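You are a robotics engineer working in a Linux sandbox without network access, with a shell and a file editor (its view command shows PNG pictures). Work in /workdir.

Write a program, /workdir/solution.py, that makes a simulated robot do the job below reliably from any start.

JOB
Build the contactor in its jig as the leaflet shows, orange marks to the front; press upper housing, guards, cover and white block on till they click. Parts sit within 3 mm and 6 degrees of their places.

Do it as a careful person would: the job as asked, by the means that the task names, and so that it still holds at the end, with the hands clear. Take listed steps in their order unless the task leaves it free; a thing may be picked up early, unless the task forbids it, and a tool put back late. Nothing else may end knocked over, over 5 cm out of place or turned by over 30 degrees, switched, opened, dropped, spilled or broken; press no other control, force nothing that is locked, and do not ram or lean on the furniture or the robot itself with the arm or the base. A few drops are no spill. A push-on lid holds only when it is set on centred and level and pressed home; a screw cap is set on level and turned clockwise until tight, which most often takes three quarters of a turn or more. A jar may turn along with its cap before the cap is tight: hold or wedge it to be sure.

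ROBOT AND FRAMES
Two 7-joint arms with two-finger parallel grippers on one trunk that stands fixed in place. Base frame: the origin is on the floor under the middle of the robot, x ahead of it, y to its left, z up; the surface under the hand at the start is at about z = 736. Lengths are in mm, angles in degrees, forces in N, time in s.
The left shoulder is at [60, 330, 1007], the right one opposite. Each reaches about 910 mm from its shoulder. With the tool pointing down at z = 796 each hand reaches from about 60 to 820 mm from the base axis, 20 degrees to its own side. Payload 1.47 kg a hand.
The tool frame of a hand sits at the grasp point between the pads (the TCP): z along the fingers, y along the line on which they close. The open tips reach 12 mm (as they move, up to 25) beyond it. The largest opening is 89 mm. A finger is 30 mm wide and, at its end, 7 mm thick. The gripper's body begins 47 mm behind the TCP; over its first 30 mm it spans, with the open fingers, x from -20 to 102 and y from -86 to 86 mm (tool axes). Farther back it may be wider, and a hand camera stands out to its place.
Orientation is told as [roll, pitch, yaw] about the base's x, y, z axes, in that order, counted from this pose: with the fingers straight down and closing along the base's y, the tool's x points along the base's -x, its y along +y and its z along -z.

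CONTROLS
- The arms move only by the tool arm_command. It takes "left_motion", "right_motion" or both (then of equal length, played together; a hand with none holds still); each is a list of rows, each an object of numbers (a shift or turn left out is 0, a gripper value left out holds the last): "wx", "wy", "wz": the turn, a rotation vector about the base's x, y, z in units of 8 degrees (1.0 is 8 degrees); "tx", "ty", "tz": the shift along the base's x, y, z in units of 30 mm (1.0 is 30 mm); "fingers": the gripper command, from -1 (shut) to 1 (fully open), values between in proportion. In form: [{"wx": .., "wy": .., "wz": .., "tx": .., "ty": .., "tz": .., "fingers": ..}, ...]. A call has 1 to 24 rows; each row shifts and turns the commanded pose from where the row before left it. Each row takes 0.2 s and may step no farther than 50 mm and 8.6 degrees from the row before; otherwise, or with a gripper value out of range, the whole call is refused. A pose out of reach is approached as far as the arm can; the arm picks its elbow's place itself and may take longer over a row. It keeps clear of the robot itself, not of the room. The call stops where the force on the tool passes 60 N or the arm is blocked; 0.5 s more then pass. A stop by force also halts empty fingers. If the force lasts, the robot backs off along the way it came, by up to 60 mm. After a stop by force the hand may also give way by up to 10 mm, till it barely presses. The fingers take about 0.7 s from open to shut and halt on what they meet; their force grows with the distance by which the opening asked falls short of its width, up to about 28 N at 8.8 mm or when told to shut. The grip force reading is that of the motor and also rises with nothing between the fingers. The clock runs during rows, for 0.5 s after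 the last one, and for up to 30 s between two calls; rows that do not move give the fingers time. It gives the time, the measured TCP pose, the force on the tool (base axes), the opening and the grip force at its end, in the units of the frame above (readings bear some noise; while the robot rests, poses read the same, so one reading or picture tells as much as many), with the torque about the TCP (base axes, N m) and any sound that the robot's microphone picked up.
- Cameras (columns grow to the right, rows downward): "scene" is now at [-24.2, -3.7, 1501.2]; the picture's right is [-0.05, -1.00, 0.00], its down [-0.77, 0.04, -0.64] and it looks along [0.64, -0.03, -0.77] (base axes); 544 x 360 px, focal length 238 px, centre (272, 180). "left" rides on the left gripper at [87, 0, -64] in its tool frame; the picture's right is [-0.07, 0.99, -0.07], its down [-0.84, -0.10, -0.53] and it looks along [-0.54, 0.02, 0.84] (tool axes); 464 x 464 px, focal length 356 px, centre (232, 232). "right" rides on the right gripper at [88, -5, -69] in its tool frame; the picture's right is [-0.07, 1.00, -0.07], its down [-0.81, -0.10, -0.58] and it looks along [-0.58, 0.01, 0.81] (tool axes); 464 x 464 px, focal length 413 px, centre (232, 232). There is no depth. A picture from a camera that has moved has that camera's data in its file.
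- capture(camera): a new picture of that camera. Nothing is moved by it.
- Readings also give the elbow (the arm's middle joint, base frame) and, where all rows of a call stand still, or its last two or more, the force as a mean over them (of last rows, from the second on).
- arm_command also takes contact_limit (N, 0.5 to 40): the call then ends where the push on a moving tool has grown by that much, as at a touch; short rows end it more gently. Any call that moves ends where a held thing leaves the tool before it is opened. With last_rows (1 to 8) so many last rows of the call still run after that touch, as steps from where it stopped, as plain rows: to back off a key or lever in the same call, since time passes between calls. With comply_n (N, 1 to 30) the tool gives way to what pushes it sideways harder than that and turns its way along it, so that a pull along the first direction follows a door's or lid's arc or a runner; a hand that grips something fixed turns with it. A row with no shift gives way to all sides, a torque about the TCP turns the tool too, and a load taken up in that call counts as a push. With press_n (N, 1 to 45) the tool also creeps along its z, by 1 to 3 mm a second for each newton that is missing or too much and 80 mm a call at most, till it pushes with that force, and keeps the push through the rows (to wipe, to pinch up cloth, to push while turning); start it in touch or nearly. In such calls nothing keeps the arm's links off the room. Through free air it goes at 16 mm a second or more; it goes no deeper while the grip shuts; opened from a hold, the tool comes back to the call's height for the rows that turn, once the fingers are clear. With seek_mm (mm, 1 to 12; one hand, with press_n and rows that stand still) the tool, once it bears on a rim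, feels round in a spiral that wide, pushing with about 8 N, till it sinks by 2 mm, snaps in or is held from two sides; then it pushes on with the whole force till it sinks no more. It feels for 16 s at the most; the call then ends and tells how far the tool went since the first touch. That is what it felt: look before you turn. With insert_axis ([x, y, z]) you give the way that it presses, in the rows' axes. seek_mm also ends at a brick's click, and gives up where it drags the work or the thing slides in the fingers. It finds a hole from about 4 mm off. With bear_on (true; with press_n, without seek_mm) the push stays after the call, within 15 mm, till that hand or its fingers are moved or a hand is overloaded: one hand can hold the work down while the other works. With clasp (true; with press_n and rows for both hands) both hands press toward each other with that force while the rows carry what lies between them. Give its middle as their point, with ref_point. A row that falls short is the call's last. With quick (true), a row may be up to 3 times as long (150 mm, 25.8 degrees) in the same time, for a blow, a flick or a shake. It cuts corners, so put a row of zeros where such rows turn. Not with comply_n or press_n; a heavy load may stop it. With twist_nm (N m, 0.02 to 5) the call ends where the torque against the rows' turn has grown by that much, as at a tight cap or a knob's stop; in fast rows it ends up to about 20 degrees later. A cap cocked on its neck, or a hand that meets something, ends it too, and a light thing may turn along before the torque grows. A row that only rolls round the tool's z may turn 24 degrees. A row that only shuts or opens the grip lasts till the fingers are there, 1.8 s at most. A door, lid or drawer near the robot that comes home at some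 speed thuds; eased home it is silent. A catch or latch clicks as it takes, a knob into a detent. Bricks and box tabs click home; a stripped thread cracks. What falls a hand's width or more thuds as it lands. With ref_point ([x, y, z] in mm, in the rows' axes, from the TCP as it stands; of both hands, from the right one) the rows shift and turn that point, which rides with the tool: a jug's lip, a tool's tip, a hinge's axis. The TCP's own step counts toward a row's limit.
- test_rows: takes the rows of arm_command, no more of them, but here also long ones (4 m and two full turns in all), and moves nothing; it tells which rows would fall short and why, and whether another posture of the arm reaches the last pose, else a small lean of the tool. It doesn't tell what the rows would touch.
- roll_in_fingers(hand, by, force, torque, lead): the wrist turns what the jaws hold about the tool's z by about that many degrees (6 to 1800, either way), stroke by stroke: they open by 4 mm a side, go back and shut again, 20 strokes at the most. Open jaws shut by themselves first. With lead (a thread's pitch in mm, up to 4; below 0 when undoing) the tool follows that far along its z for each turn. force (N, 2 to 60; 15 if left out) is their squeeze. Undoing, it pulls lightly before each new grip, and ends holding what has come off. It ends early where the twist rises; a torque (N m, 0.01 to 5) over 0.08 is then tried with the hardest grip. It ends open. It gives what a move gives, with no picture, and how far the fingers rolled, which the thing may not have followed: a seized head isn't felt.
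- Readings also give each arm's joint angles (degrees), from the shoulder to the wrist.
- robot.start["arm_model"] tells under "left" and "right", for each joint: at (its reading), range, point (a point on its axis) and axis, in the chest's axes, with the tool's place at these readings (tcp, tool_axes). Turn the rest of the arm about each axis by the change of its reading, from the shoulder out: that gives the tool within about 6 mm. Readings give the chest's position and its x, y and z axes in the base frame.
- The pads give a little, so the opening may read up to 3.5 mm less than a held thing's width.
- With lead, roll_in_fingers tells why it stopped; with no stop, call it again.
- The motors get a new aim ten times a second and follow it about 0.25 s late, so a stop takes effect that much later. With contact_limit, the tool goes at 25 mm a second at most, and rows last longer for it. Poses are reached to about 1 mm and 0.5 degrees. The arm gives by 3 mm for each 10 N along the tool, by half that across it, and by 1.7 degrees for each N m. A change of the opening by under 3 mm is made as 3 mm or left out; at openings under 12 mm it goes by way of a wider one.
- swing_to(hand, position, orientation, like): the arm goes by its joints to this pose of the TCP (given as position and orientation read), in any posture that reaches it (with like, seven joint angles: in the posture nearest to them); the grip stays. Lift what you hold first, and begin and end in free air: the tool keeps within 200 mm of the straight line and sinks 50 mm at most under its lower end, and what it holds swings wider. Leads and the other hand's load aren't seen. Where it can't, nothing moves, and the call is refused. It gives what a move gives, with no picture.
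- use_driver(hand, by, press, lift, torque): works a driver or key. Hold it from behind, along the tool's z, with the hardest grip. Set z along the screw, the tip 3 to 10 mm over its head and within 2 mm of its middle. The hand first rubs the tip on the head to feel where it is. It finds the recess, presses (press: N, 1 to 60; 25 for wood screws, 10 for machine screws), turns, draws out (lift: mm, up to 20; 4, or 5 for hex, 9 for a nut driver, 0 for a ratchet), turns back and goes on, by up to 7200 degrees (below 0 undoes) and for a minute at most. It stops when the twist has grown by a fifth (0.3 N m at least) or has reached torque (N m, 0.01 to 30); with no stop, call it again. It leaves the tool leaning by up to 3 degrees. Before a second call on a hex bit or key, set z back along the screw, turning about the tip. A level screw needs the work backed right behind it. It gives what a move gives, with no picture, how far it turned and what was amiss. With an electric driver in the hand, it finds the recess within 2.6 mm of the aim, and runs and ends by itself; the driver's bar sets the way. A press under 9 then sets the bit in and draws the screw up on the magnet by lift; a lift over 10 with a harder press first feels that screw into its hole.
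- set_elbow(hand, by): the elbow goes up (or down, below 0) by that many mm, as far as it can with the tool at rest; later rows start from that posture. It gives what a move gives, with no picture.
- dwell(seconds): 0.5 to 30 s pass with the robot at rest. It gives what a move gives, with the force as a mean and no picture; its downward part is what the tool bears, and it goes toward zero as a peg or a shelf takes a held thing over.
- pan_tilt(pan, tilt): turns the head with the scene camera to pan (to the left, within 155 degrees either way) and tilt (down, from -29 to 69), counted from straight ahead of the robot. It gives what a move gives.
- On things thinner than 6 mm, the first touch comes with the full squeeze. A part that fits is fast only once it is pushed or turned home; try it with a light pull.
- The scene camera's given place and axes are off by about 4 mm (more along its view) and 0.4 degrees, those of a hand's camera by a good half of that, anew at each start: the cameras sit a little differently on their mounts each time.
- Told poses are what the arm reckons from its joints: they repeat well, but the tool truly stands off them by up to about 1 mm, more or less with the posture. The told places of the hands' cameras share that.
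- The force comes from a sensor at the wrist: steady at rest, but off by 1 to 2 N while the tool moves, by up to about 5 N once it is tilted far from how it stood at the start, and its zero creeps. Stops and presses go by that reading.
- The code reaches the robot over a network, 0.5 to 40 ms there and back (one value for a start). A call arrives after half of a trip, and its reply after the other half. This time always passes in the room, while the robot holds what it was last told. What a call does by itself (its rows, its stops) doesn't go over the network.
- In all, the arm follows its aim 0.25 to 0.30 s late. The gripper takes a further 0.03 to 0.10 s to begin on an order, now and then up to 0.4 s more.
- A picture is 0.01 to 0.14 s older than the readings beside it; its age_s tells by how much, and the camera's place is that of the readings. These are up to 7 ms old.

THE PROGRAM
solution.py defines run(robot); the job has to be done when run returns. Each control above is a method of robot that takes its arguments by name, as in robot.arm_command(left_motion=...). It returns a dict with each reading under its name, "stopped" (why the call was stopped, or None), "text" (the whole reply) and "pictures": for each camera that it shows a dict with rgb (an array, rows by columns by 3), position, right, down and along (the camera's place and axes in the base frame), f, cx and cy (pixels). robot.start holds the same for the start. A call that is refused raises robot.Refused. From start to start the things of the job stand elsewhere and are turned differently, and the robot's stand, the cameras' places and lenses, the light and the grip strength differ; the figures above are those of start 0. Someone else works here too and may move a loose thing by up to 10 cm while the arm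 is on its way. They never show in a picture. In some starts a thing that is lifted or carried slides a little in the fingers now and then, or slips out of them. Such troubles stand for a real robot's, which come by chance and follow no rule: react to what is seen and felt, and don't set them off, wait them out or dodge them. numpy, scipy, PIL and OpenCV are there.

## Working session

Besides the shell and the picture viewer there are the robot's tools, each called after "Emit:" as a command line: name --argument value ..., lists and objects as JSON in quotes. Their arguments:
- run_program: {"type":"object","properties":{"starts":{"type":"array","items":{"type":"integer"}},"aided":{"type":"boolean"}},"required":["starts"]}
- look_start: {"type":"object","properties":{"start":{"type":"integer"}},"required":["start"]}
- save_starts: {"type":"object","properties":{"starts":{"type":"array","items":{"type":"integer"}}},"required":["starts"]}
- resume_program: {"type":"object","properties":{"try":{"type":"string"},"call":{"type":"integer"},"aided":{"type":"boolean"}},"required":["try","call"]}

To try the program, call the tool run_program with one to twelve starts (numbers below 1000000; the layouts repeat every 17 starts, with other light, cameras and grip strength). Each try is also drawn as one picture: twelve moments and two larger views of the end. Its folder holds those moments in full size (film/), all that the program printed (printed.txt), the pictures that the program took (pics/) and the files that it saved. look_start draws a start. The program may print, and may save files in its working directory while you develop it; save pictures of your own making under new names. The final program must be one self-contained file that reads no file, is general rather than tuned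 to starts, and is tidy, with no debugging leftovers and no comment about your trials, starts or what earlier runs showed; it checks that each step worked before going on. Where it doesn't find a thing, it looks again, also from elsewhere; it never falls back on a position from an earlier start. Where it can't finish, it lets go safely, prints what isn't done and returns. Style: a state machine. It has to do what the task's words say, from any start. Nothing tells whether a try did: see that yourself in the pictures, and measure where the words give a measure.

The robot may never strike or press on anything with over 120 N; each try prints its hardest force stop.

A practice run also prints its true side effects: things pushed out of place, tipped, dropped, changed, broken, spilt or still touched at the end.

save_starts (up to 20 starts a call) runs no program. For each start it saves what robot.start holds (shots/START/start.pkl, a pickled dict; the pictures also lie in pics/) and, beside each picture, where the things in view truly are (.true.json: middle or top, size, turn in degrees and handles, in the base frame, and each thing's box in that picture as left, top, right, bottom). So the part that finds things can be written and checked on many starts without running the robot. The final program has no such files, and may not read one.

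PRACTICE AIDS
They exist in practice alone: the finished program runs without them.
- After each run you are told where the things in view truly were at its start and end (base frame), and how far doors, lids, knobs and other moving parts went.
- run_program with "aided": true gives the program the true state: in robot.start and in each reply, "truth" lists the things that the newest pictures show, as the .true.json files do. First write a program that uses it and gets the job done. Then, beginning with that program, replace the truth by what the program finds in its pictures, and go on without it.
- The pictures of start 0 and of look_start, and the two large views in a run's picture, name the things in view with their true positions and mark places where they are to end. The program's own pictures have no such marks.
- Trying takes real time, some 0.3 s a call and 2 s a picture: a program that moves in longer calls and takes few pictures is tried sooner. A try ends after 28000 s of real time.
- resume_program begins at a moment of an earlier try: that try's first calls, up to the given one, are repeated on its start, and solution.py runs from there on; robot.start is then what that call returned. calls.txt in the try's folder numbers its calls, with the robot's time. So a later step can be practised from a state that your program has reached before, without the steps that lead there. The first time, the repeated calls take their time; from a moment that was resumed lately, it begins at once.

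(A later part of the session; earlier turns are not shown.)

```bash
cd /workdir && cat src/c_vision.py
```

```text
# ---------------------------------------------------------------- seeing

class Body:
    """A shape at a pose: in the base frame, or in the tool's frame if it rides with the hand."""

    def __init__(self, shape, where, scale=1.0, riding=False):
        self.shape, self.pose, self.scale, self.riding = shape, where, scale, riding

    def copy(self, where=None):
        return Body(self.shape, self.pose if where is None else where, self.scale, self.riding)

    def point(self, nominal):
        return apply(self.pose, np.asarray(nominal) * self.scale)

    @property
    def middle(self):
        return self.point(self.shape.middle)

    @property
    def corners(self):
        return self.point(self.shape.ends.reshape(-1, 3))

    def distance(self, points):
        """How near the nearest of some points comes, if that is under 10 mm."""
        points = apply(inverse(self.pose), points) / self.scale
        near = ((points > self.shape.low - 10) & (points < self.shape.high + 10)).all(1)
        return min(10, self.shape.distance(points[near]).min()) if near.any() else 10


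class Relief:
    """The edges of a picture."""

    def __init__(self, picture):
        self.picture, self.fields = picture, {}

    def nearest(self, pixels, normals, blur):
        """How far along each normal there is an edge, and how surely."""
        span = np.ceil(2.5 * blur + 1)
        steps = np.arange(-span, span + 0.1, 0.5)
        profile = 0
        for aside in (-1.5, 0, 1.5):
            line = (pixels + aside * normals[:, ::-1] * (-1, 1))[:, None] + steps[:, None] * normals[:, None]
            profile += cv2.remap(self.picture, line.astype(np.float32), None, cv2.INTER_CUBIC,
                                 borderMode=cv2.BORDER_REPLICATE) / 3
        slope = np.sqrt(((profile[:, 2:] - profile[:, :-2]) ** 2).mean(2))
        before, here, after = slope[:, :-2], slope[:, 1:-1], slope[:, 2:]
        peak = (here > before) & (here >= after)
        offsets = steps[2:-2] + peak * 0.25 * (before - after) / np.minimum(before - 2 * here + after, -1e-6)
        pull = peak * here ** 2 / (here ** 2 + 16) * np.exp(-0.5 * (offsets / blur) ** 2)
        return (pull * offsets).sum(1) / (pull.sum(1) + 1e-9), pull.sum(1)

    def field(self, blur):
        """For each pixel a complex number: the edge strength round it, at twice the angle of the edge's normal."""
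        blur = 1.25 ** round(np.log(blur) / np.log(1.25))
        if blur not in self.fields:
            down, right = np.gradient(self.picture, axis=(0, 1))
            squared = ((right + 1j * down) ** 2).mean(2)
            squared /= abs(squared) + (2 + self.picture.mean(2) / 40) ** 2
            real, imaginary = (cv2.GaussianBlur(part, (0, 0), blur) for part in (squared.real, squared.imag))
            self.fields[blur] = (real + 1j * imaginary) * np.float32(np.hypot(1, blur / 2))
        return self.fields[blur]


def tones_of(rgb):
    red, green, blue = np.moveaxis(np.log(rgb + 4), -1, 0)
    return np.stack([red - green, blue - green, (red + green + blue) / 3], -1)


class View:
    """A picture and the camera that took it."""

    def __init__(self, picture, arm=None):
        axes = np.column_stack([picture['right'], picture['down'], picture['along']])
        self.told = pose(np.subtract(picture['position'], arm.offset if arm else 0), Rotation.from_matrix(axes).as_matrix())
        self.focal = picture['f']
        self.centre = np.array([picture['cx'], picture['cy']]) - 0.5
        self.rgb = cv2.GaussianBlur(picture['rgb'].astype(np.float32), (0, 0), 0.7)
        self.arm = arm
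        self.tool = self.told @ inverse(arm.mount) if arm else None
        self.fingers = arm.fingers() if arm else []
        self.slack = np.zeros(3)
        self.reliefs, self.likenesses = {}, {}

    @property
    def camera(self):
        return pose(self.slack) @ self.told @ self.arm.lens if self.arm else self.told

    @cached_property
    def cast(self):
        """The colour cast, judged by the brightest things that are not overexposed."""
        pixels = self.rgb[self.rgb.max(2) < 248]
        return np.median(tones_of(pixels[pixels.min(1) >= np.percentile(pixels.min(1), 96)]), 0)[:2]

    @cached_property
    def tones(self):
        cast = self.arm.cast if self.arm and self.arm.cast is not None else self.cast
        tones = tones_of(self.rgb) - np.float32([*cast, np.log(self.rgb.mean() + 4)])
        overexposed = (self.rgb.max(2) > 249) & (self.rgb.min(2) > 215)
        tones[overexposed, :2] = 0
        return tones

    @cached_property
    def roughness(self):
        """From 0 to 1, how much the picture varies in all directions round each pixel, as on the turns of a spring."""
        down, right = np.gradient(self.tones[..., 2])
        squared = (right + 1j * down) ** 2
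        total, real, imaginary = (cv2.GaussianBlur(part, (0, 0), 2) for part in (abs(squared), squared.real, squared.imag))
        return np.clip((total - np.hypot(real, imaginary)) / 0.042 ** 2, 0, 1)

    def likeness(self, colour):
        if colour not in self.likenesses:
            excess = (self.tones - np.clip(self.tones, *np.float32(COLOURS[colour]))) / np.float32([0.05, 0.05, 0.2])
            self.likenesses[colour] = np.exp(-(excess ** 2).sum(2)) * (self.roughness if colour == 'wire' else 1)
        return self.likenesses[colour]

    def relief(self, shape):
        """Edges to compare the shape with. For a spring, the gaps between its turns are filled in."""
        ribbed = shape.colour == 'wire'
        if ribbed not in self.reliefs:
            disc = cv2.getStructuringElement(cv2.MORPH_ELLIPSE, (5, 5))
            layers = [cv2.morphologyEx(self.rgb[..., :2], way, disc) for way in (cv2.MORPH_OPEN, cv2.MORPH_CLOSE)]
            self.reliefs[ribbed] = Relief(cv2.GaussianBlur(np.dstack(layers), (0, 0), 0.7) if ribbed else self.rgb)
        return self.reliefs[ribbed]

    def frame_of(self, body):
        """The body's pose in the camera's frame."""
        return inverse(self.arm.mount @ self.arm.lens if body.riding else self.camera) @ body.pose

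    def pixels(self, points):
        """Where points of the camera's frame show."""
        return points[..., :2] / np.maximum(points[..., 2:], 1) * self.focal + self.centre

    def cells(self, points):
        """The same as indices into the flattened picture; points outside of it land on its border."""
        pixels = np.clip(self.pixels(points) + 0.5, 0, 2 * self.centre).astype(int)
        return pixels[..., 1] * self.rgb.shape[1] + pixels[..., 0]

    def open_pixels(self, known, beneath=()):
        """A mask of the pixels that are taken up neither by the fingers and known bodies nor by edges of those beneath."""
        mask, lines = np.zeros((2, *self.rgb.shape[:2]), np.float32)
        mask[2:-2, 2:-2] = 1
        for body in [*known, *self.fingers]:
            corners = apply(self.frame_of(body), body.shape.ends.reshape(-1, 3) * body.scale)
            cv2.fillConvexPoly(mask, cv2.convexHull(self.pixels(corners).clip(-9000, 9000).round().astype(np.int32)), 0)
        for body in beneath:
            index = self.edges_of(body, beneath)[0]
            for along in np.linspace(-2.5, 2.5, 7):
                points = body.shape.points[index] + along * body.shape.tangents[index]
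                lines.flat[self.cells(apply(self.frame_of(body), points * body.scale))] = 1
        return mask * (1 - cv2.dilate(lines, np.ones((5, 5))))

    def shows(self, points, hiding, but=None):
        """Which points of the camera's frame lie in the picture with nothing in front of them."""
        shown = (abs(self.pixels(points) - self.centre) < self.centre - 4).all(1)
        rays = unit(points)
        for body in [*hiding, *self.fingers]:
            frame = self.frame_of(body)
            middle = apply(frame, body.shape.middle * body.scale)
            near = np.flatnonzero(shown & (length(np.cross(rays, middle)) < body.shape.radius))
            if body is not but and len(near):
                back = inverse(frame)
                depth = body.shape.cast(back[:3, 3] / body.scale, apply(back, points[near]) / body.scale, faces=False)
                shown[near] = depth * body.scale > length(points[near]) - 1
        return shown

    def project(self, body, index):
        """Some edge samples of the body: their places in the camera's frame, and their normals in the picture."""
        frame = self.frame_of(body)
        points = apply(frame, body.shape.points[index] * body.scale)
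        along = self.pixels(points + 0.1 * body.shape.tangents[index] @ frame[:3, :3].T) - self.pixels(points)
        return points, unit(along)[:, ::-1] * (-1, 1)

    def eye_of(self, body):
        return inverse(self.frame_of(body))[:3, 3] / body.scale

    def edges_of(self, body, hiding):
        index, weight = body.shape.visible_edges(self.eye_of(body))
        shown = self.shows(self.project(body, index)[0], hiding, body)
        if body.shape is FINGER:
            shown &= (weight == 1) & (body.shape.points[index, 2] < 20) & (body.shape.points[index, 1] < 7.1)
        return index[shown], weight[shown]

    def colours_of(self, body, hiding, count=36):
        """For sight lines that meet the body: the colour due there, and how well the picture has it."""
        points, colours = body.shape.visible_faces(self.eye_of(body), count)
        points = apply(self.frame_of(body), points * body.scale)
        shown = self.shows(points, hiding, body)
        cells = self.cells(points[shown])
        return colours[shown], np.array([self.likeness(c).flat[cell] for c, cell in zip(colours[shown], cells)])


def compare(views, body, hiding):
    """The shares of the body's edges and of its colours that the pictures bear out, and how much edge is due."""
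    edges, colours = np.array([0, 5.0]), np.array([0, 20.0])
    for view in views:
        index, weight = view.edges_of(body, hiding)
        points, normals = view.project(body, index)
        response = view.relief(body.shape).field(0.8).flat[view.cells(points)] * (normals @ (1, -1j)) ** 2
        edges += weight @ np.clip(2 * response.real, -1, 1), weight.sum()
        likeness = view.colours_of(body, hiding)[1]
        colours += likeness.sum(), len(likeness)
    return edges[0] / edges[1], colours[0] / colours[1], edges[1]


def agreement(views, body, hiding=()):
    """How well the pictures bear out the body, from 0 to 1."""
    edges, colours, _ = compare(views, body, hiding)
    return edges * colours


def evidence(views, body, hiding=()):
    """To choose among poses with the same outline: each edge that shows counts for a pose, each missing one against it."""
    edges, colours, amount = compare(views, body, hiding)
    return (edges - 0.4) * colours * amount


def scores(views, masks, body, shifts):
    """A rough agreement for the body at each of many shifts in the base frame."""
    shape = body.shape
    some = np.linspace(0, len(shape.points) - 1, min(len(shape.points), 300)).astype(int)
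    edges, colours = np.zeros((2, 2, len(shifts)))
    for view, mask in zip(views, masks):
        moves = (shifts @ view.camera[:3, :3])[:, None]
        index, weight = shape.visible_edges(view.eye_of(body), some)
        points, normals = view.project(body, index)
        field = view.relief(shape).field(max(0.6, 0.55 * shape.grain * view.focal / length(view.eye_of(body))))
        cells = view.cells(points + moves)
        shown = mask.take(cells)
        edges += ((field.take(cells) * shown) @ (weight * (normals @ (1, -1j)) ** 2)).real, (shown + 0.3) @ weight
        points, due = shape.visible_faces(view.eye_of(body), 10)
        cells = view.cells(apply(view.frame_of(body), points * body.scale) + moves)
        for colour in set(due):
            shown = mask.take(cells[:, due == colour])
            colours += (view.likeness(colour).take(cells[:, due == colour]) * shown).sum(1), (shown + 0.3).sum(1)
    return edges[0] / edges[1] * colours[0] / colours[1]


def search(views, masks, body, attitudes, places, count):
    """The likeliest poses of a body: each is one of the attitudes at one of the places."""
    middles, size = places + body.copy(attitudes[0]).middle, body.shape.radius
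    coloured = edged = 0
    for view, mask in zip(views, masks):
        cells = view.cells(apply(inverse(view.camera), middles))
        width = int(size * view.focal / length(middles.mean(0) - view.camera[:3, 3])) * 2 + 1
        coloured += cv2.blur(view.likeness(body.shape.colour) * mask, (9, 9)).take(cells)
        edged += cv2.blur((abs(view.relief(body.shape).field(0.8)) > 0.4) * mask, (width, width)).take(cells) * width > 1.5
    places = places[(coloured > 0.08 * len(views)) & (edged > len(views) / 2)]
    tiles = places // (2 * max(50, size)) @ (1, 100, 0)
    results = []
    for tile, attitude in product(np.unique(tiles), attitudes):
        spots = places[tiles == tile]
        values = scores(views, masks, body.copy(pose(spots.mean(0)) @ attitude), spots - spots.mean(0))
        results.append((values.max(), body.copy(pose(spots[values.argmax()]) @ attitude)))
    best = []
    for _, candidate in sorted(results, key=first, reverse=True):
        if len(best) < count and all(gap(candidate, other) > 5 * body.shape.grain for other in best):
            best.append(candidate)
    return best


def gap(body, other):
    """How far the same shape's corners are apart in two poses."""
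    return length(body.corners - other.corners).max()


def moved_by(step):
    return pose(step[:3], turn(step[3:]))


def fit(views, loose, hiding=(), blur=4.0, calibrate=False, scale_play=0.0):
    """Moves bodies until their edges lie on those of the pictures.

    loose lists (body, frame, play): the body may shift along and turn about the frame's axes by about
    play (mm, degrees). With calibrate, the hand camera's seat on its bracket is refined too, with the fingers as a gauge.
    """
    bodies = [body for body, _, _ in loose]
    hiding = [*bodies, *(body for body in hiding if body not in bodies)]
    first_slack = 6 * len(loose)
    play = np.concatenate([*(play for _, _, play in loose), [0.25 * (len(views) > 1)] * 3 * len(views),
                           np.multiply((2.5, 2.5, 3.5, 0.4, 0.4, 0.4), calibrate), [scale_play]])
    stiffness = 1 / np.maximum(play, 1e-6) ** 2
    state = np.concatenate([np.zeros(first_slack), *(view.slack for view in views), np.zeros(7)])
    before = [body.copy() for body in bodies]
    lens = views[0].arm.lens if calibrate else None
    blurs = [*np.geomspace(blur, 0.8, 4 + int(4 * np.log(blur / 0.8))), 0.8, 0.8]
    for count, blur in enumerate(blurs):
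        if count in (0, len(blurs) // 2):
            sights = [(i, k, body, *view.edges_of(body, hiding)) for i, view in enumerate(views)
                      for k, body in enumerate(bodies + view.fingers * calibrate)]
        matrix, vector = np.diag(stiffness), -stiffness * state
        for i, k, body, index, weight in sights:
            if not len(index):
                continue
            view, frame = views[i], views[i].frame_of(body)
            points, normals = view.project(body, index)
            pixels = view.pixels(points)
            offset, sureness = view.relief(body.shape).nearest(pixels, normals, blur if k < len(loose) else blur ** 1.8)
            gain = np.column_stack([normals * view.focal, -(normals * (pixels - view.centre)).sum(1)]) / points[:, 2:]
            rows = np.zeros((len(index), len(state)))
            if k < len(loose):
                pivot = frame @ inverse(body.pose) @ loose[k][1]
                lever = points - apply(pivot, state[6 * k:6 * k + 3])
                rows[:, 6 * k:6 * k + 3] = gain @ pivot[:3, :3]
                rows[:, 6 * k + 3:6 * k + 6] = np.radians(np.cross(lever, gain)) @ pivot[:3, :3]
                rows[:, -1] = (gain * (points - frame[:3, 3])).sum(1) / body.scale
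            rows[:, first_slack + 3 * i:first_slack + 3 * i + 3] = -gain @ view.camera[:3, :3] * (not body.riding)
            rows[:, -7:-1] = -np.hstack([gain, np.radians(np.cross(points, gain))])
            trust = weight * sureness / (sureness + 0.3) / (8 * blur ** 2)
            matrix += rows.T @ (rows * trust[:, None])
            vector += rows.T @ (trust * offset)
        state += np.linalg.solve(matrix, vector)
        for k, (body, frame, _) in enumerate(loose):
            body.pose = frame @ moved_by(state[6 * k:6 * k + 6]) @ inverse(frame) @ before[k].pose
            body.scale = before[k].scale + state[-1]
        for i, view in enumerate(views):
            view.slack = state[first_slack + 3 * i:first_slack + 3 * i + 3].copy()
        if calibrate:
            views[0].arm.lens = lens @ moved_by(state[-7:-1])
    for view in views:
        view.slack = np.zeros(3)


def best_fit(views, bodies, play, hiding=(), blur=4.0, enough=1.0):
    """Fits guesses at one body in turn until one agrees well enough. Returns the agreement of the best fit, and that fit."""
    best = -np.inf, -1, None
    for body in map(Body.copy, bodies):
        fit(views, [(body, pose(body.middle), play)], hiding, blur)
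        edges, colours, amount = compare(views, body, hiding)
        best = max(best, (edges * colours * amount ** 0.5, edges * colours, body), key=first)
        if best[1] > enough:
            break
    return best[1:]


def locate(views, body, attitudes, places, known=(), beneath=(), rise=1.5, tilt=0, count=4):
    """Searches for a body. Returns its agreement and the body as it lies."""
    guesses = search(views, [view.open_pixels(known, beneath) for view in views], body, attitudes, places, count)
    guesses = [guess for guess in guesses if all(other.distance(guess.middle[None]) > 0 for other in known)]
    blur = max(1.5, 0.07 * body.shape.radius * views[0].focal / length(places.mean(0) - views[0].camera[:3, 3]))
    return best_fit(views, guesses, (10, 10, rise, tilt, tilt, 15), [*known, *beneath], blur)


def grid(shape, around, reach, height=0):
    """Places round a point, closely enough spaced to search for the shape."""
    lines = [np.arange(-(span // shape.grain), span // shape.grain + 1) * shape.grain for span in (reach, reach, height)]
    return np.stack(np.meshgrid(*lines), -1).reshape(-1, 3) + around


def jostled(body, shift=3.5, angle=8):
    """The body as it is, then a little shifted and turned in all ways."""
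    steps = [np.zeros(6), *(np.eye(6) * np.repeat([shift, angle], 3)), *(-np.eye(6) * np.repeat([shift, angle], 3))]
    frame = pose(body.middle, body.pose[:3, :3])
    return [body.copy(frame @ moved_by(step) @ inverse(frame) @ body.pose) for step in steps]


def flipped(body):
    """The body as it is, and turned about its middle in the ways that leave its outline much the same."""
    turns = [Z * 0, X * 180, *[Y * 180, Z * 180] * (PARTS[body.shape].period == 360)]
    return [body.copy(swing(body.middle, body.pose[:3, :3] @ vector) @ body.pose) for vector in turns]


def spun(attitude=np.eye(4), period=180, step=7.5):
    """An attitude at all turns about the vertical."""
    return [upright(0, 0, 0, yaw) @ attitude for yaw in np.arange(0, period, step)]


def resting(body, tipping):
    """The attitude of the body tipped by a rotation vector, with its middle over the origin and its foot at zero."""
    tipped = body.copy(pose(rotation=turn(tipping)))
    return pose((*-tipped.middle[:2], -tipped.corners[:, 2].min())) @ tipped.pose


def tumbled(body, step=18):
    """Attitudes of the body at all turns in space, with its middle at the origin."""
    rolls = np.arange(0, 180, step) if PARTS[body.shape].period > 90 else [0]
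    return [pose(rotation=turn(Z * yaw) @ turn(X * tilt) @ turn(Z * roll)) @ pose(-body.shape.middle * body.scale)
            for tilt in range(0, 181, step) for roll in rolls
            for yaw in np.linspace(0, 360, int(360 * np.sin(np.radians(tilt)) / step) + 1, endpoint=False)]


def exposure(views, body, hiding):
    """The share of the body that the pictures should show."""
    return np.mean([len(view.colours_of(body, hiding, 12)[0]) / len(body.shape.visible_faces(view.eye_of(body), 12)[0])
                    for view in views])


def face_forward(views, body, hiding=()):
    """Turns the body by half a turn if its orange mark shows on the other side. Returns how clear that is."""
    sides = []
    for where in (body.pose, body.pose @ HALF_TURN):
        marks = np.concatenate([likeness[due == 'orange'] for due, likeness in
                                (view.colours_of(body.copy(where), hiding, 80) for view in views)])
        sides.append(((marks - 0.3).sum() / (len(marks) + 30), where))
    body.pose = max(sides, key=first)[1]
    return abs(sides[0][0] - sides[1][0])


def gauge(views, jig):
    """Refines the jig's pose and size, and the seat of the camera, from pictures taken all round the jig."""
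    for _ in range(2):
        for view in views:
            seen = locate([view], jig, [pose(rotation=jig.pose[:3, :3])], grid(JIG, jig.pose[:3, 3], 30), rise=20, count=2)[1]
            view.slack = (jig.pose - (seen or jig).pose)[:3, 3]
        for blur in (4.5, 1.5):
            fit(views, [(jig, jig.pose, (20, 20, 20, 0, 0, 10))], blur=blur, calibrate=True, scale_play=0.04)
        face_forward(views, jig)


def measure_tray(views, tray, parts):
    """Gives the tray the place and size at which the pictures have its four rims."""
    masks, shifts, rims = [view.open_pixels(parts) for view in views], np.arange(-30, 30), []
    bar = Shape(block(tray.shape.colour, (3, 150), -FLOOR, RIM, (-1.5, 0)))
    for yaw, span in zip((0, 90, 180, 270), [*tray.shape.high[:2] * tray.scale] * 2):
        rim = Body(bar, tray.pose @ upright(0, 0, 0, yaw) @ pose(X * span), tray.scale)
        rough = shifts[scores(views, masks, rim, np.outer(shifts, rim.pose[:3, 0])).argmax()]
        rims.append(span + max(rough + np.arange(-2, 4, 0.5),
                               key=lambda shift: compare(views, rim.copy(rim.pose @ pose(X * shift)), parts)[0]))
    ahead, behind = np.reshape(rims, (2, 2))
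    tray.pose = tray.pose @ pose((*(ahead - behind) / 2, 0))
    tray.shape = tray.shape.stretched((*(ahead + behind) / 2 / tray.scale / tray.shape.high[:2], 1))
    fit(views, [(tray, tray.pose, (1, 1, 0, 0, 0, 2))], parts, blur=2)
    tray.pose = max(tray.pose, tray.pose @ HALF_TURN, key=lambda where: evidence(views, tray.copy(where), parts))
```

```bash
cd /workdir && cat src/d_arm.py src/e_plan.py
```

```text
# ---------------------------------------------------------------- moving

DOWNWARD = np.diag([-1.0, 1.0, -1.0])
OUT_OF_REACH = 'out of reach'
WIDEST, SQUEEZE = 88.8, 12
ARM_LENGTH, WRIST_BACK, WRIST_ASIDE = 648.9, 247, 76
JOINT_STIFFNESS = np.array([1.0, 0.75, 0.6, 0.75, 1.0, 1.5, 0.8]) * 1e6


def tip_reach(opening):
    """How far the fingertips reach beyond the TCP; they swing on links of 55 mm."""
    return np.sqrt(55 ** 2 - (opening / 2 - 9) ** 2) - 29.6


@cache
def fingers_at(opening):
    tip = pose((0, opening / 2, tip_reach(opening)), DOWNWARD)
    return [Body(FINGER, upright(0, 0, 0, yaw) @ tip, riding=True) for yaw in (0, 180)]


@cache
def finger_corners(opening):
    return np.unique(np.vstack([finger.corners for finger in fingers_at(opening)]), axis=0)


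def heading_of(tool):
    """The tool's turn about the vertical."""
    return np.degrees(np.arctan2(-tool[1, 0] - tool[0, 1], tool[1, 1] - tool[0, 0]))


def lean_of(tool):
    """What is left of the tool's turn besides its heading, as a rotation vector."""
    return turn_of(tool[:3, :3] @ DOWNWARD @ turn(-heading_of(tool) * Z))


def row_between(start, goal):
    step = [*(goal[:3, 3] - start[:3, 3]) / 30, *turn_of(goal[:3, :3] @ start[:3, :3].T) / 8]
    return dict(zip(('tx', 'ty', 'tz', 'wx', 'wy', 'wz'), map(float, step)))


class Arm:
    """One arm with its gripper and camera. aim is the commanded pose, from which rows count."""

    def __init__(self, robot, hand):
        self.robot, self.hand, self.reply = robot, hand, robot.start
        self.side = 1 if hand == 'left' else -1
        self.shoulder = np.array([60, 330 * self.side, 1007.0])
        self.offset, self.lens, self.cast = np.zeros(3), np.eye(4), None
        self.aim, self.clicks, self.failures = self.tool, 0, []
        picture = robot.start['pictures'].get(hand) or robot.capture(camera=hand)['pictures'][hand]
        self.mount = inverse(self.tool) @ View(picture).told

    def read(self, name):
        return np.array(self.reply[f'{self.hand}_{name}'])

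    @property
    def tool(self):
        rotation = Rotation.from_euler('xyz', self.read('orientation'), degrees=True).as_matrix()
        return pose(self.read('position') - self.offset, rotation @ DOWNWARD)

    @property
    def opening(self):
        return float(self.read('grip_width'))

    @property
    def is_twisted(self):
        _, _, upper_arm, _, forearm, wrist, _ = self.read('joint angles')
        return max(abs(upper_arm), abs(forearm)) > 70 or wrist < 10

    def match(self, offset):
        """Takes off the readings from now on by how much this arm sees things elsewhere than the other one."""
        self.offset, self.aim = self.offset + offset, pose(-offset) @ self.aim

    def fingers(self):
        return fingers_at(self.opening)

    def look(self):
        return View(self.robot.capture(camera=self.hand)['pictures'][self.hand], self)

    def bearing(self, point):
        return np.degrees(np.arctan2(*(point - self.shoulder)[1::-1]))

    def winding(self, tool):
        """How far the wrist is wound from its stop, where the camera would look straight outward."""
        return self.side * (heading_of(tool) - self.bearing(tool[:3, 3])) % 360

    def path(self, goals, step=45.0):
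        """Poses from the aim through the goals, never winding the wrist across its stop."""
        poses = [self.aim]
        for goal in goals:
            ends = [np.array([*p[:3, 3], *lean_of(p), self.bearing(p[:3, 3]) + self.side * self.winding(p)])
                    for p in (poses[-1], goal)]
            change = ends[1] - ends[0]
            count = int(max(length(change[:3]) / step, (length(change[3:6]) + abs(change[6])) / 8.4)) + 1
            for values in np.linspace(*ends, count + 1)[1:]:
                poses.append(pose(values[:3], turn(values[3:6]) @ turn(Z * values[6]) @ DOWNWARD))
        return poses

    def command(self, rows, **options):
        self.reply = self.robot.arm_command(**{self.hand + '_motion': rows}, **options)
        sounds = self.reply.get('heard') or ''
        self.clicks += sounds.count('snap') - sounds.count('pop')
        LOG.call(self, rows, options)  #dev
        return self.reply['stopped']

    def move(self, *goals, opening=None, step=45.0, rest=1, loaded=False, **options):
        """Moves through the goals. Returns why the robot stopped early, or None."""
        poses = self.path(goals, step)
        poses += poses[-1:] * rest
        grip = {} if opening is None else {'fingers': float(np.clip(2 * opening / WIDEST - 1, -1, 1))}
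        rows = [row_between(start, goal) | grip for start, goal in zip(poses, poses[1:])]
        stopped, done = None, 0
        while done < len(rows) and not stopped:
            stopped, done = self.command(rows[done:done + 24], **options), min(done + 24, len(rows))
            if OUT_OF_REACH in self.reply['text'] and not self.is_at(poses[done]):
                stopped = stopped or OUT_OF_REACH
        if stopped or not (loaded or self.is_at(poses[-1])):
            self.aim = self.tool
        else:
            self.aim = blend(poses[-1], self.tool, 0 if loaded or not goals else 0.5)
        return stopped

    def is_at(self, goal):
        miss = inverse(goal) @ self.tool
        return length(miss[:3, 3]) < 3 and length(turn_of(miss[:3, :3])) < 1.5

    def feel(self, goal, limit=4, step=1.5):
        """Moves slowly toward the goal until the tool meets something. Returns why it stopped early, or None."""
        return self.move(goal, step=step, rest=0, contact_limit=limit)

    def give(self):
        """How a force (N) and torque (N mm) at the TCP shift (mm) and turn (radians) the tool, the joints being springs."""
        model, chain, joints = self.robot.start['arm_model'][self.hand], np.eye(4), []
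        for point, axis, change in zip(model['point'], model['axis'], self.read('joint angles') - model['at']):
            point, axis = apply(chain, point), chain[:3, :3] @ axis
            joints.append((point, axis))
            chain = swing(point, axis * change) @ chain
        jacobian = np.array([[*np.cross(axis, apply(chain, model['tcp']) - point), *axis] for point, axis in joints])
        return jacobian.T @ (jacobian / JOINT_STIFFNESS[:, None])

    def bear(self, point, force, firmly=False):
        """With the tool in touch at the point, changes its aim so that the force on it reads as given."""
        def yielding(load):
            return self.give() @ [*load, *np.cross(point - self.tool[:3, 3], load)]

        step, options = yielding(self.read('force') - force), {'rest': 2}
        if firmly:
            way = unit(yielding(Z)[:3])
            step[:3] -= way * step[2] / way[2]
            options = {'rest': 5, 'press_n': float(np.clip(force @ way, 1, 45)), 'insert_axis': (-way).tolist()}
        goal = pose(self.aim[:3, 3] + step[:3], turn(np.degrees(step[3:])) @ self.aim[:3, :3])
        stopped = self.move(blend(self.aim, goal, 0.5), goal, loaded=True, **options)
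        LOG.bear(self, force)  #dev
        return stopped

    def set_opening(self, opening):
        return self.move(opening=opening, rest=2)

    def spare_reach(self, tool):
        shoulder = apply(inverse(tool), self.shoulder)
        return ARM_LENGTH - np.hypot(shoulder[2] + WRIST_BACK, length(shoulder[:2]) - WRIST_ASIDE)

    def strain(self, tool, lift):
        """A cost that grows as the tool leans, the wrist nears its stop, or the arm, there or lifted, its full stretch.

        Poses like those in which the arm has failed cost more.
        """
        if tool[2, 2] > -0.3:
            return np.inf
        lean, unwound = 180 - tilt_of(tool), 180 - abs(self.winding(tool) - 180)
        outward = unit(tool[:2, 2]) @ unit((tool[:3, 3] - self.shoulder)[:2])
        if unwound < 12 or lean > 36 and (outward < 0.4 or unwound < 90):
            return np.inf
        spare = min(self.spare_reach(tool), self.spare_reach(raised(tool, lift)))
        if not 2 < spare < 380:
            return np.inf
        failures = sum((length((tool - other).T) < (0.4, 0.4, 0.4, 20)).all() for other in self.failures)
        return (lean / 20 + (max(0, lean - 55) / 10) ** 2 + (max(0, 16 - spare) / 5) ** 2 + (max(0, 55 - unwound) / 20) ** 2
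                + 3 * failures ** 2)

    def eased(self, tool, pivot=None):
        """The pose, with the fingers leaned outward about a point as far as it takes to reach it."""
        pivot = tool[:3, 3] if pivot is None else pivot
        axis = np.cross(unit((pivot - self.shoulder) * (1, 1, 0)), Z)
        leaned = [swing(pivot, axis * lean) @ tool for lean in range(40)]
        return next((p for p in leaned if self.spare_reach(p) > 15), leaned[-1])

    def viewpoint(self, target, distance, winding, lean=0):
        """The tool pose from which the camera looks at the target, with the wrist kept off its stop."""
        rotation = turn(Z * (self.bearing(target) + self.side * np.clip(winding, 25, 335))) @ turn(Y * lean) @ DOWNWARD
        return self.eased(pose(target - rotation @ apply(self.mount, Z * distance), rotation), target)

    def rest_pose(self, outward):
        """A pose high over the bench, turned outward about the shoulder, in which the upper arm stands upright."""
        return pose(self.shoulder, turn(Z * outward * self.side)) @ pose((485, 0, 10), turn(Z * 55 * self.side) @ DOWNWARD)

    def straighten(self, outward):
        """Once high over the bench, goes to the rest pose by the joints, undoing the twist that they have gathered."""
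        goal = self.rest_pose(outward)
        if self.tool[2, 3] > goal[2, 3] - 40:
            with suppress(self.robot.Refused):
                self.reply = self.robot.swing_to(hand=self.hand, position=goal[:3, 3].tolist(),
                                                 orientation=[0, 0, float(heading_of(goal))], like=[-outward, 0, 0, 110, 0, 70, -125])
        LOG.call(self, [], {'swing': outward})  #dev
        self.aim = self.tool


# ---------------------------------------------------------------- choosing a grip

PAD_POINTS = np.array([(x, 0, -z) for x in range(-13, 14) for z in np.arange(3.5, 8, 0.5)])
PAD_MARGINS = np.min([-2 - PAD_POINTS[:, 2], 15 - abs(PAD_POINTS[:, 0]), 0.7 * (9.3 - abs(PAD_POINTS) @ (1, 0, -1))], 0)


class Grip(NamedTuple):
    """The tool's pose in the part's frame, the width between the pads, and how deep they reach."""
    cost: float
    pose: np.ndarray
    width: float
    depth: float


class Target(NamedTuple):
    """A pose to bring a part to, from a height above it: its seat, or a place on a tray's floor to grip it anew."""
    cost: float
    pose: np.ndarray
    lift: float
    floor: float = None

    @property
    def is_seat(self):
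        return self.floor is None


class Stance(NamedTuple):
    """An arm with its fingers turned one way to a part; about the least that it strains, and the poses that it reaches."""
    cost: float
    least: float
    arm: Arm
    hold: Hold
    axes: np.ndarray
    sources: list
    targets: list


class Plan(NamedTuple):
    cost: float
    arm: Arm
    body: Body
    grip: Grip
    opening: float
    target: Target


def tool_axes(closing, lean):
    along = turn(closing * lean) @ (Y if closing[2] else -Z)
    return np.column_stack([np.cross(closing, along), closing, along])


def lowest_finger(tool, opening):
    return tool[2, 3] + (finger_corners(opening) @ tool[2, :3]).min()


def grips_with(body, hold, axes):
    """Yields the grips on a hold with the tool's axes so turned. Their bite is the radius of the spot that a pad covers."""
    half = np.multiply(hold.size, body.scale / 2)
    width, middle, entry = 2 * half @ hold.axis, Z * (hold.top * body.scale - half[2]), 1 / (abs(axes[:, 2]) / half).max()
    foot = body.corners[:, 2].min()
    for depth, aside in product(np.arange(hold.depth * body.scale, -3, -1.2), (0, -3, 3, -5, 5, -7, 7, -9, 9, -11, 11)):
        on_part = (half - abs((PAD_POINTS + (aside, 0, depth - entry)) @ axes.T))[:, hold.axis == 0].min(1)
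        bite = np.minimum(on_part, PAD_MARGINS).max()
        where = pose(middle + axes @ (aside, 0, depth - entry - tip_reach(width)), axes)
        if bite >= hold.bite and lowest_finger(body.pose @ where, width) > foot:
            yield Grip(7 * (1 - depth / hold.depth / body.scale) + abs(aside) / 5 + max(0, 2 - bite) * 6, where, width, depth)


class Surroundings:
    """The things that the hand has to keep clear of."""

    def __init__(self, things):
        self.things = things
        self.points = np.vstack([thing.point(thing.shape.points[::3]) for thing in things])
        self.corners = np.unique(np.vstack([Z, *(thing.corners for thing in things if thing.shape in PARTS)]), axis=0)

    def distances(self, tool, openings):
        """Yields the hand's distances from things; those from what the parts stand on count for more."""
        fingers = [finger.copy(tool @ finger.pose) for opening in openings for finger in fingers_at(min(opening, WIDEST))]
        palm = Body(PALM, tool)
        hand = np.vstack([*(finger.point(FINGER.points) for finger in fingers), palm.corners])
        for thing in self.things:
            yield thing.distance(hand) * (1 if thing.shape in PARTS else 1.7)
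        yield palm.distance(self.points) - 3
        for finger in fingers:
            yield finger.distance(self.corners)

    def crowding(self, tool, *openings):
        """A cost that grows as the hand comes near things."""
        room = 3.5
        for distance in self.distances(tool, openings):
            room = min(room, distance)
            if room < 0.3:
                return np.inf
        return (3.5 - room) ** 2 / 2


def same_poses(part, where):
    return [where @ upright(0, 0, 0, yaw) for yaw in range(0, 360, part.period)]


def cheapest(options, extra, limit):
    """The best (cost, item) under the limit, once an extra cost is added that is only worked out where it matters."""
    best = limit, None
    for cost, item in sorted(options, key=first):
        if cost < best[0]:
            best = min(best, (cost + extra(item), item), key=first)
    return best


def settings(arm, grip, targets):
    """Yields costs and targets for a part in this grip. Where the fingers would meet the tray first, it is let drop a little."""
    for target in targets:
        if target.pose[2, :3] @ grip.pose[:3, 2] < -0.3:
            drop = 0 if target.is_seat else max(0, target.floor + 1 - lowest_finger(target.pose @ grip.pose, grip.width))
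            where = raised(target.pose, drop)
            yield target.cost + drop + (drop / 4) ** 2 + arm.strain(where @ grip.pose, target.lift), target._replace(pose=where)


def plan_setting(arm, grip, targets, surroundings, limit):
    """The cheapest of the targets for a part in this grip."""
    return cheapest(settings(arm, grip, targets),
                    lambda target: surroundings.crowding(target.pose @ grip.pose, grip.width, grip.width + 5), limit)


def plan_taking(arm, grip, sources, surroundings, limit):
    """The cheapest of a part's like poses to take it in with this grip, together with the opening to come with."""
    strains = [arm.strain(source @ grip.pose, 30) for source in sources]
    ways = [(strain + (14 - gap) / 6, (source, grip.width + gap)) for strain, source in zip(strains, sources) for gap in (14, 7)]
    return cheapest(ways, lambda way: surroundings.crowding(way[0] @ grip.pose, grip.width, way[1]), limit)


def stances(arms, body, targets):
    """Yields the ways in which an arm can point its fingers at the body and then at some of the targets."""
    part = PARTS[body.shape]
    for (rank, hold), flip, lean, arm in product(enumerate(part.holds), (1, -1), range(-180, 180, 5), arms):
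        axes = tool_axes(flip * hold.axis, lean)
        grip = pose(Z * (hold.top - hold.size[2] / 2) * body.scale - 25 * axes[:, 2], axes)
        sources = [(arm.strain(source @ grip, 30), source) for source in same_poses(part, body.pose)]
        if min(map(first, sources)) < np.inf:
            goals = [(target.cost + arm.strain(target.pose @ grip, target.lift), target) for target in targets]
            detour = length(body.middle - arm.shoulder) - min(length(body.middle - other.shoulder) for other in arms)
            least = max(0, min(map(first, sources)) + min(map(first, goals)) - 1)
            yield Stance(2 * rank + detour / 50, least, arm, hold, axes,
                         *([item for cost, item in options if cost < np.inf] for options in (sources, goals)))


def plan_transfer(arms, body, targets, surroundings, limit):
    """The cheapest way under the limit for one of the arms to take the body to one of the targets, or None."""
    best, itself = None, Surroundings([body.copy(np.eye(4))])
    for stance in sorted(stances(arms, body, targets) if targets else [], key=lambda stance: stance.cost + stance.least):
        if stance.cost + stance.least >= limit:
            break
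        for grip in sorted(grips_with(body.copy(stance.sources[0]), stance.hold, stance.axes), key=first):
            cost = stance.cost + grip.cost
            if cost + stance.least >= limit:
                break
            taking, way = plan_taking(stance.arm, grip, stance.sources, surroundings, limit - cost)
            if way and itself.crowding(grip.pose, grip.width + 3) < np.inf:
                setting, target = plan_setting(stance.arm, grip, stance.targets, surroundings, limit - cost - taking)
                if target:
                    limit = cost + taking + setting
                    best = Plan(limit, stance.arm, body.copy(way[0]), grip, way[1], target)
    return best


def plan_press(arms, body, working):
    """The arm, and its tool's pose, with the fingertips set on the body where it is pressed home."""
    press, options = PARTS[body.shape].press, []
    for arm, flip, lean in product(arms, (1, -1), range(-20, 21, 5)):
        axes = tool_axes(flip * press.axis, lean)
        corner = axes @ (-13 * np.sign(axes[2, 0].round(3)), 0, tip_reach(press.opening * body.scale))
        tool = upright(*body.point(Z * press.height), yaw_of(body.pose)) @ pose(-corner, axes)
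        options.append((arm.strain(tool, 22) + abs(lean) + 3 * (arm is not working), arm, tool))
    return min(options, key=first)[1:]
```

```bash
cd /workdir && sed -n 1,330p src/f_job.py
```

```text
# ---------------------------------------------------------------- what is where

SEEN, SURE = 0.3, 0.55
TIPPINGS = [Z * 0, X * 90, Y * 90, X * 180, X * -90, Y * -90]


class Bench:
    """What the robot knows of the bench. Parts are loose, built in, or lost (then with their last known pose)."""

    def __init__(self):
        self.scale = 0.97
        self.jig, self.trays = None, []
        self.loose, self.built, self.lost = [], [], []

    @property
    def step(self):
        return STEPS[len(self.built)]

    @property
    def things(self):
        return [self.jig, *self.trays, *self.loose, *self.built] if self.jig else []

    def others(self, body):
        return [thing for thing in self.things if thing is not body]

    def surroundings(self, but=None):
        return Surroundings([Body(TABLE, pose(Z * (self.floor - FLOOR))), *self.others(but)])

    @property
    def floor(self):
        """The height on which the parts stand in their trays."""
        return self.jig.pose[2, 3] + FLOOR - PLATE * self.scale

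    @property
    def top(self):
        return max(body.corners[:, 2].max() for body in [self.jig, *self.built])

    @property
    def guide(self):
        return next(body for body in [self.jig, *self.built] if body.shape is self.step.guide)

    @property
    def seat(self):
        x, y, _ = self.guide.point((*self.step.place[:2], self.guide.shape.high[2]))
        return upright(x, y, self.jig.point(self.step.place)[2], yaw_of(self.guide.pose))

    def seat_for(self, where):
        """The seat, turned the way that is nearest to a pose of the part."""
        twist = yaw_of(where) - yaw_of(self.seat)
        return self.seat @ upright(0, 0, 0, twist - wrap(twist, self.step.part.period) * (self.step.part.shape is not SPRING))

    def is_seated(self, body):
        seated = body.copy(self.seat_for(body.pose))
        miss, angle = body.middle - seated.middle, length(turn_of((inverse(seated.pose) @ body.pose)[:3, :3]))
        LOG('seated?', miss, angle)  #dev
        return (body.shape is self.step.part.shape and length(miss[:2]) < 2.4 and angle < 5
                and -4.5 < miss[2] < 2.6 + bool(self.step.part.press))

    def is_in_the_way(self, body):
        return (abs(apply(inverse(self.jig.pose), body.point(body.shape.points))[:, :2]) < LOWER.high[:2] + 10).all(1).any()

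    def seats(self, body):
        lift = self.top + 14 - self.seat[2, 3]
        return [Target(0, where, lift) for where in same_poses(self.step.part, self.seat) if body.shape is self.step.part.shape]

    def stopovers(self, body):
        """Poses on the freest spot of each tray: the nearer to upright, and its top toward the robot, the cheaper."""
        part, points, targets = PARTS[body.shape], self.surroundings(body).points[:, :2], []
        tippings = TIPPINGS + [axis * angle for axis in (X, Y) for angle in both(10) if body.shape is not SPRING]
        for tray in self.trays:
            spots = tray.point([(x, y, 0) for x in range(-80, 81, 10) for y in range(-60, 61, 10)])
            spot = max(spots, key=lambda spot: min(70, length(points - spot[:2]).min()) - spot[0] / 10)
            for tipping in tippings if length(points - spot[:2]).min() > body.shape.high[:2].max() else []:
                undone = any(abs(hold.axis @ tipping) == length(tipping) for hold in part.holds)
                distance = length((spot - body.middle)[:2])
                cost = length(tipping) / (3 if distance > 20 else 2) + 20 * (not undone) + distance / 100
                targets += [Target(cost + 3 * (where[0, 2] + length(where[:2, 2])), pose(spot) @ where, 25, self.floor)
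                            for where in spun(resting(body, tipping), 360, 30)]
        return targets

    def lose(self, body):
        for group in (self.loose, self.built):
            if body in group:
                group.remove(body)
        self.lost.append(body)

    def take_stock(self, views):
        """Counts as lost each part that should show in the pictures and does not."""
        def is_gone(body):
            return exposure(views, body, self.things) > 0.55 and agreement(views, body, self.things) < 0.15

        for body in filter(is_gone, list(self.loose)):
            LOG.body('GONE', body)  #dev
            self.lose(body)
        while self.built and is_gone(self.built[-1]):
            LOG.body('GONE built', self.built[-1])  #dev
            self.lose(self.built[-1])

    def grounded(self, places):
        """The places, let down on the table, the trays or the jig."""
        places[:, 2] = self.floor - FLOOR
        for thing in (*self.trays, self.jig):
            places[(abs(apply(inverse(thing.pose), places)) < thing.shape.high * self.scale)[:, :2].all(1), 2] = thing.pose[2, 3]
        return places

    def clearance(self, body):
        """How far the body is above the table, the trays or the jig."""
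        return (body.corners - self.grounded(body.corners))[:, 2].min()

    def settled(self, body):
        """The body, laid exactly on its face if it is about there. Of a spring's like poses, the one with its y level."""
        if body.shape is SPRING:
            axis = body.pose[:3, 2] * np.copysign(1, body.pose[2, 2])
            across = unit(np.cross(Z, axis) + 1e-6 * Y)
            body = body.copy(pose(body.middle - axis * SPRING.middle[2] * body.scale, np.column_stack([np.cross(across, axis), across, axis])))
        face = max(*body.pose[:3, :3].T, *-body.pose[:3, :3].T, key=lambda axis: axis[2])
        flat = body.copy(swing(body.middle, np.degrees(np.cross(face, Z))) @ body.pose)
        is_flat = gap(body, flat) < 2 and abs(self.clearance(flat)) < 2.5
        return flat.copy(raised(flat.pose, -self.clearance(flat))) if is_flat else body

    def recognise(self, views, guess):
        """Tells which way up and round a guessed part lies. Returns it, or None if it is not there."""
        fits = [best_fit(views, jostled(flip), (3, 3, 3, 8, 8, 8), self.things, enough=0.7) for flip in flipped(guess)]
        LOG('  flips', *('%.2f/%.0f/%.0f' % (s, evidence(views, b, self.things), self.clearance(b)) for s, b in fits))  #dev
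        bodies = [body for score, body in fits if score > 0.4 and self.clearance(body) > -5
                  and evidence(views, body, self.things) > 35
                  and all(length(thing.middle - body.middle) > 6 for thing in self.things if thing.shape is body.shape)]
        if not bodies:
            return None
        body = max(bodies, key=lambda body: evidence(views, body, self.things))
        if PARTS[body.shape].period == 360:
            face_forward(views, body, self.things)
        LOG.body('IDENT', body)  #dev
        return self.settled(body)

    def guesses(self, views, body, centre):
        """Yields agreements and poses for a lost part: as it was, lying flat, leaning on something, fallen on the work."""
        parts, supports = [*self.loose, *self.built], [self.jig, *self.trays]
        yield best_fit(views, jostled(body), (3, 3, 3, 5, 5, 5), self.things, enough=SURE)
        places, flat = self.grounded(grid(body.shape, centre, 150)), []
        for tipping, period in zip(TIPPINGS, (1, 180) if body.shape is SPRING else (180, 360, 360, 180)):
            flat.append(locate(views, body, spun(resting(body, tipping), period), places, parts, supports))
        flat.sort(key=first, reverse=True)
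        yield from flat[:2]
        if flat[0][0] > 0.08:
            places = grid(body.shape, flat[0][1].middle + Z * 4, body.shape.radius / 2, 9)
            yield locate(views, body, tumbled(body), places, beneath=self.things, rise=10, tilt=15, count=20)
        if length((centre - self.jig.middle)[:2]) < 90:
            height = (self.top - self.floor) / 2 + 10
            places = grid(body.shape, (*self.jig.middle[:2], self.floor + height + 10), 55, height)
            twins = [part for part in parts if part.shape is body.shape]
            yield locate(views, body, tumbled(body), places, twins, self.things, rise=10, tilt=15, count=20)


# ---------------------------------------------------------------- the job

HEAD_TURNS = [(0, 50), (0, 58), (12, 50), (-12, 50), (0, 42)]
BENCH_HEIGHT, FARTHEST = 740, 830
ASIDE, AHEAD = 38, 0
TRIAL_SHIFTS = [(0, 0), (2.5, 0), (-2.5, 0), (0, 2.5), (0, -2.5)]
PRESS_LOADS = (10, 20, 30, 38, 44, 48, 48)
MOST_TRIES = 14


class Stuck(Exception):
    """The job cannot go on."""


class Job:
    """The state machine. Each state is a method that returns the next state."""

    def __init__(self, robot):
        self.robot, self.bench = robot, Bench()
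        self.arms = [Arm(robot, 'left'), Arm(robot, 'right')]
        self.head_turns = list(HEAD_TURNS)
        self.arm = self.body = self.held = self.plan = None
        self.surveyed = self.misses = 0
        self.tries = [0] * len(STEPS)

    @property
    def clicked(self):
        """Whether as many clicks have been heard as are due with the present part."""
        return sum(arm.clicks for arm in self.arms) >= sum(bool(step.part.press) for step in STEPS[:len(self.bench.built) + 1])

    @property
    def holding(self):
        return self.arm.opening > max(0, self.plan.grip.width - SQUEEZE) + 2.5

    def count_try(self, worth=1):
        self.tries[len(self.bench.built)] += worth
        if max(self.tries) > MOST_TRIES:
            raise Stuck(f'the {self.bench.step.part.name} does not go in')

    def use(self, arm):
        if self.arm not in (None, arm):
            self.rest(ASIDE)
        self.arm = arm

    def rest(self, outward):
        self.cross(self.arm.rest_pose(outward))
        self.arm.straighten(outward)

    def cross(self, goal, **options):
        """Moves the working hand to the goal, over whatever stands on the way. Returns why it stopped early, or None."""
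        arm = self.arm
        line = np.linspace(arm.aim[:2, 3], goal[:2, 3], 40)
        margin = 105 + 2.5 * (180 - min(tilt_of(arm.aim), tilt_of(goal)))
        top = max((thing.corners[:, 2].max() for thing in self.bench.things
                   if length(line - thing.middle[:2]).min() < thing.shape.radius + margin), default=0)
        load = np.vstack([body.corners for body in fingers_at(20) + fingers_at(70) + [self.held] * bool(self.held)])
        level = top + 12 - min((load @ tool[2, :3]).min() for tool in arm.path([goal]))
        return arm.move(*(arm.eased(raised(end, level - end[2, 3])) for end in (arm.aim, goal) if end[2, 3] < level), goal, **options)

    def travel(self, goal, **options):
        """The same, with a second go from a fresh posture if the joints run out. Returns whether the hand got there."""
        if self.cross(goal, **options) == OUT_OF_REACH:
            self.rest(AHEAD)
            self.cross(goal, **options)
        return self.arm.is_at(goal)

    def look_at(self, point, distance, winding, lean=0, opening=WIDEST):
        arm, surroundings = self.arm, self.bench.surroundings()
        if arm.is_twisted:
            self.rest(AHEAD)
        for more in range(0, 300, 20):
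            tool = arm.viewpoint(point, distance + more, winding, lean)
            if not surroundings.crowding(raised(tool, -15), opening):
                break
        self.travel(tool, opening=opening, rest=2)
        return arm.look()

    def look_round(self, point, distance=330, lean=0):
        windings = (50, 170, 290) if self.arm.winding(self.arm.aim) < 180 else (290, 170, 50)
        return [self.look_at(point, distance, winding, lean) for winding in windings]

    def make_plan(self, bodies):
        bench = self.bench
        for targets_of, limit in ((bench.seats, 16), (bench.stopovers, 140)):
            plans = [(plan_transfer(self.arms, body, targets_of(body), bench.surroundings(body), limit), body) for body in bodies]
            if any(plan for plan, _ in plans):
                self.plan, self.body = min((option for option in plans if option[0]), key=lambda option: option[0].cost)
                LOG('plan %.1f grip %.1f' % (self.plan.cost, self.plan.grip.cost), self.plan.arm.hand, self.plan.grip.width, self.plan.opening, 'Xyz'[abs(self.plan.grip.pose[:3, 1]).argmax()] + '%.0f>%.0f' % tuple(180 - tilt_of(p.pose @ self.plan.grip.pose) for p in (self.plan.body, self.plan.target)), self.plan.target.is_seat or 'STOPOVER%.0f' % tilt_of(self.plan.target.pose))  #dev
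                return
        raise Stuck(f'the {PARTS[bodies[0].shape].name} cannot be gripped where it lies')

    def lower(self, tool):
        """Lowers the held part toward a tool pose and lets the lead-ins guide it. Returns whether it got there."""
        arm, lead, goal = self.arm, self.bench.step.part.lead, tool
        arm.move(raised(tool, self.plan.target.lift), raised(tool, lead + 3), step=4, contact_limit=5)
        unloaded, level = arm.read('force'), tool[2, 3]
        for _ in range(4):
            arm.feel(raised(tool, -3), step=1.2)
            touch = arm.tool[2, 3]
            LOG('  lower', (arm.tool - tool)[:3, 3])  #dev
            if touch < level + 1 or not self.holding:
                break
            for load in (4, 7, 9, 9, 9):
                if arm.bear(apply(arm.tool, self.held.pose[:3, 3]), unloaded + Z * load) or arm.tool[2, 3] < touch - 1.2:
                    break
            tool = pose((*arm.tool[:2, 3], level), tool[:3, :3])
            arm.move(raised(tool, arm.tool[2, 3] - level), loaded=True)
            if arm.tool[2, 3] > touch - 0.4:
                break
        miss = (arm.tool - goal)[:3, 3]
        return length(miss[:2]) < 6 and miss[2] < max(min(3, lead / 2), lead - 12)

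    def release(self, where, gap):
        self.arm.set_opening(self.plan.grip.width + gap)
        self.body, self.held = Body(self.held.shape, where, self.bench.scale), None
        self.bench.loose.append(self.body)
        self.arm.move(raised(self.arm.aim, 30), step=10)

    def identify(self, guess):
        """Looks at a guess from close by and from all sides. Returns the part as it lies, if it is there."""
        views = self.look_round(guess.middle, 215, lean=-10)
        LOG.keep('ident', views, [guess], self.bench.things, built=len(self.bench.built))  #dev
        return self.bench.recognise(views, guess)

    # ---- states

    def clear_view(self):
        for arm in self.arms:
            self.use(arm)
        return self.look_over_bench

    def look_over_bench(self):
        """Finds the jig and the trays with the head camera."""
        self.use(None)
        if not self.head_turns:
            raise Stuck('the jig and its trays were not found')
        pan, tilt = self.head_turns.pop(0)
        self.robot.pan_tilt(pan=pan, tilt=tilt)
        view = View(self.robot.capture(camera='scene')['pictures']['scene'])
        bench, found = Bench(), []
        for shape in (MAGNET_TRAY, JIG, TOP_TRAY):
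            places = grid(shape, (600, 0, BENCH_HEIGHT - shape.low[2]), 500)
            score, body = locate([view], Body(shape, np.eye(4), bench.scale), spun(), places, found, rise=0)
            LOG('scene', score)  #dev
            if score < 0.22 or found and length(body.middle - found[-1].middle) > 420:
                return self.look_over_bench
            found.append(body)
        bench.jig, bench.trays = found[1], [found[2], found[0]]
        self.bench, self.surveyed = bench, 0
        return self.calibrate

    def calibrate(self):
        """Measures the jig from several sides, which also tells how the hand camera sits. The second arm is matched to the first."""
        bench = self.bench
        tray = bench.trays[self.surveyed]
        self.use(min(self.arms, key=lambda arm: (arm is self.arm, length(tray.middle - arm.shoulder))))
        arm, jig, views = self.arm, bench.jig, []
        for distance, winding, lean in ((330, 40, 0), (215, 40, 20), (215, 150, 0), (330, 270, 15), (215, 270, 0)):
            views.append(self.look_at(jig.middle, distance, winding, lean, opening=75))
            score, jig = locate(views[-1:], jig, [pose(rotation=jig.pose[:3, :3])], grid(JIG, jig.pose[:3, 3], 50), rise=20, count=2)
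            if score < 0.2:
                return self.look_over_bench
        arm.cast = np.median([view.cast for view in views], 0)
        gauge(views, jig)
        clear = face_forward(views, jig)
        LOG.keep('calibrate', views, [jig])  #dev
        LOG('jig', jig.pose[:3, 3], yaw_of(jig.pose), jig.scale * 100, agreement(views, jig), clear, arm.lens[:3, 3])  #dev
        if agreement(views, jig) < 0.65 or clear < 0.3:
            return self.look_over_bench
        if self.surveyed:
            arm.match((jig.pose - bench.jig.pose)[:3, 3])
            bench.jig.scale = bench.scale = (bench.scale + jig.scale) / 2
        else:
            bench.jig, bench.scale = jig, jig.scale
```

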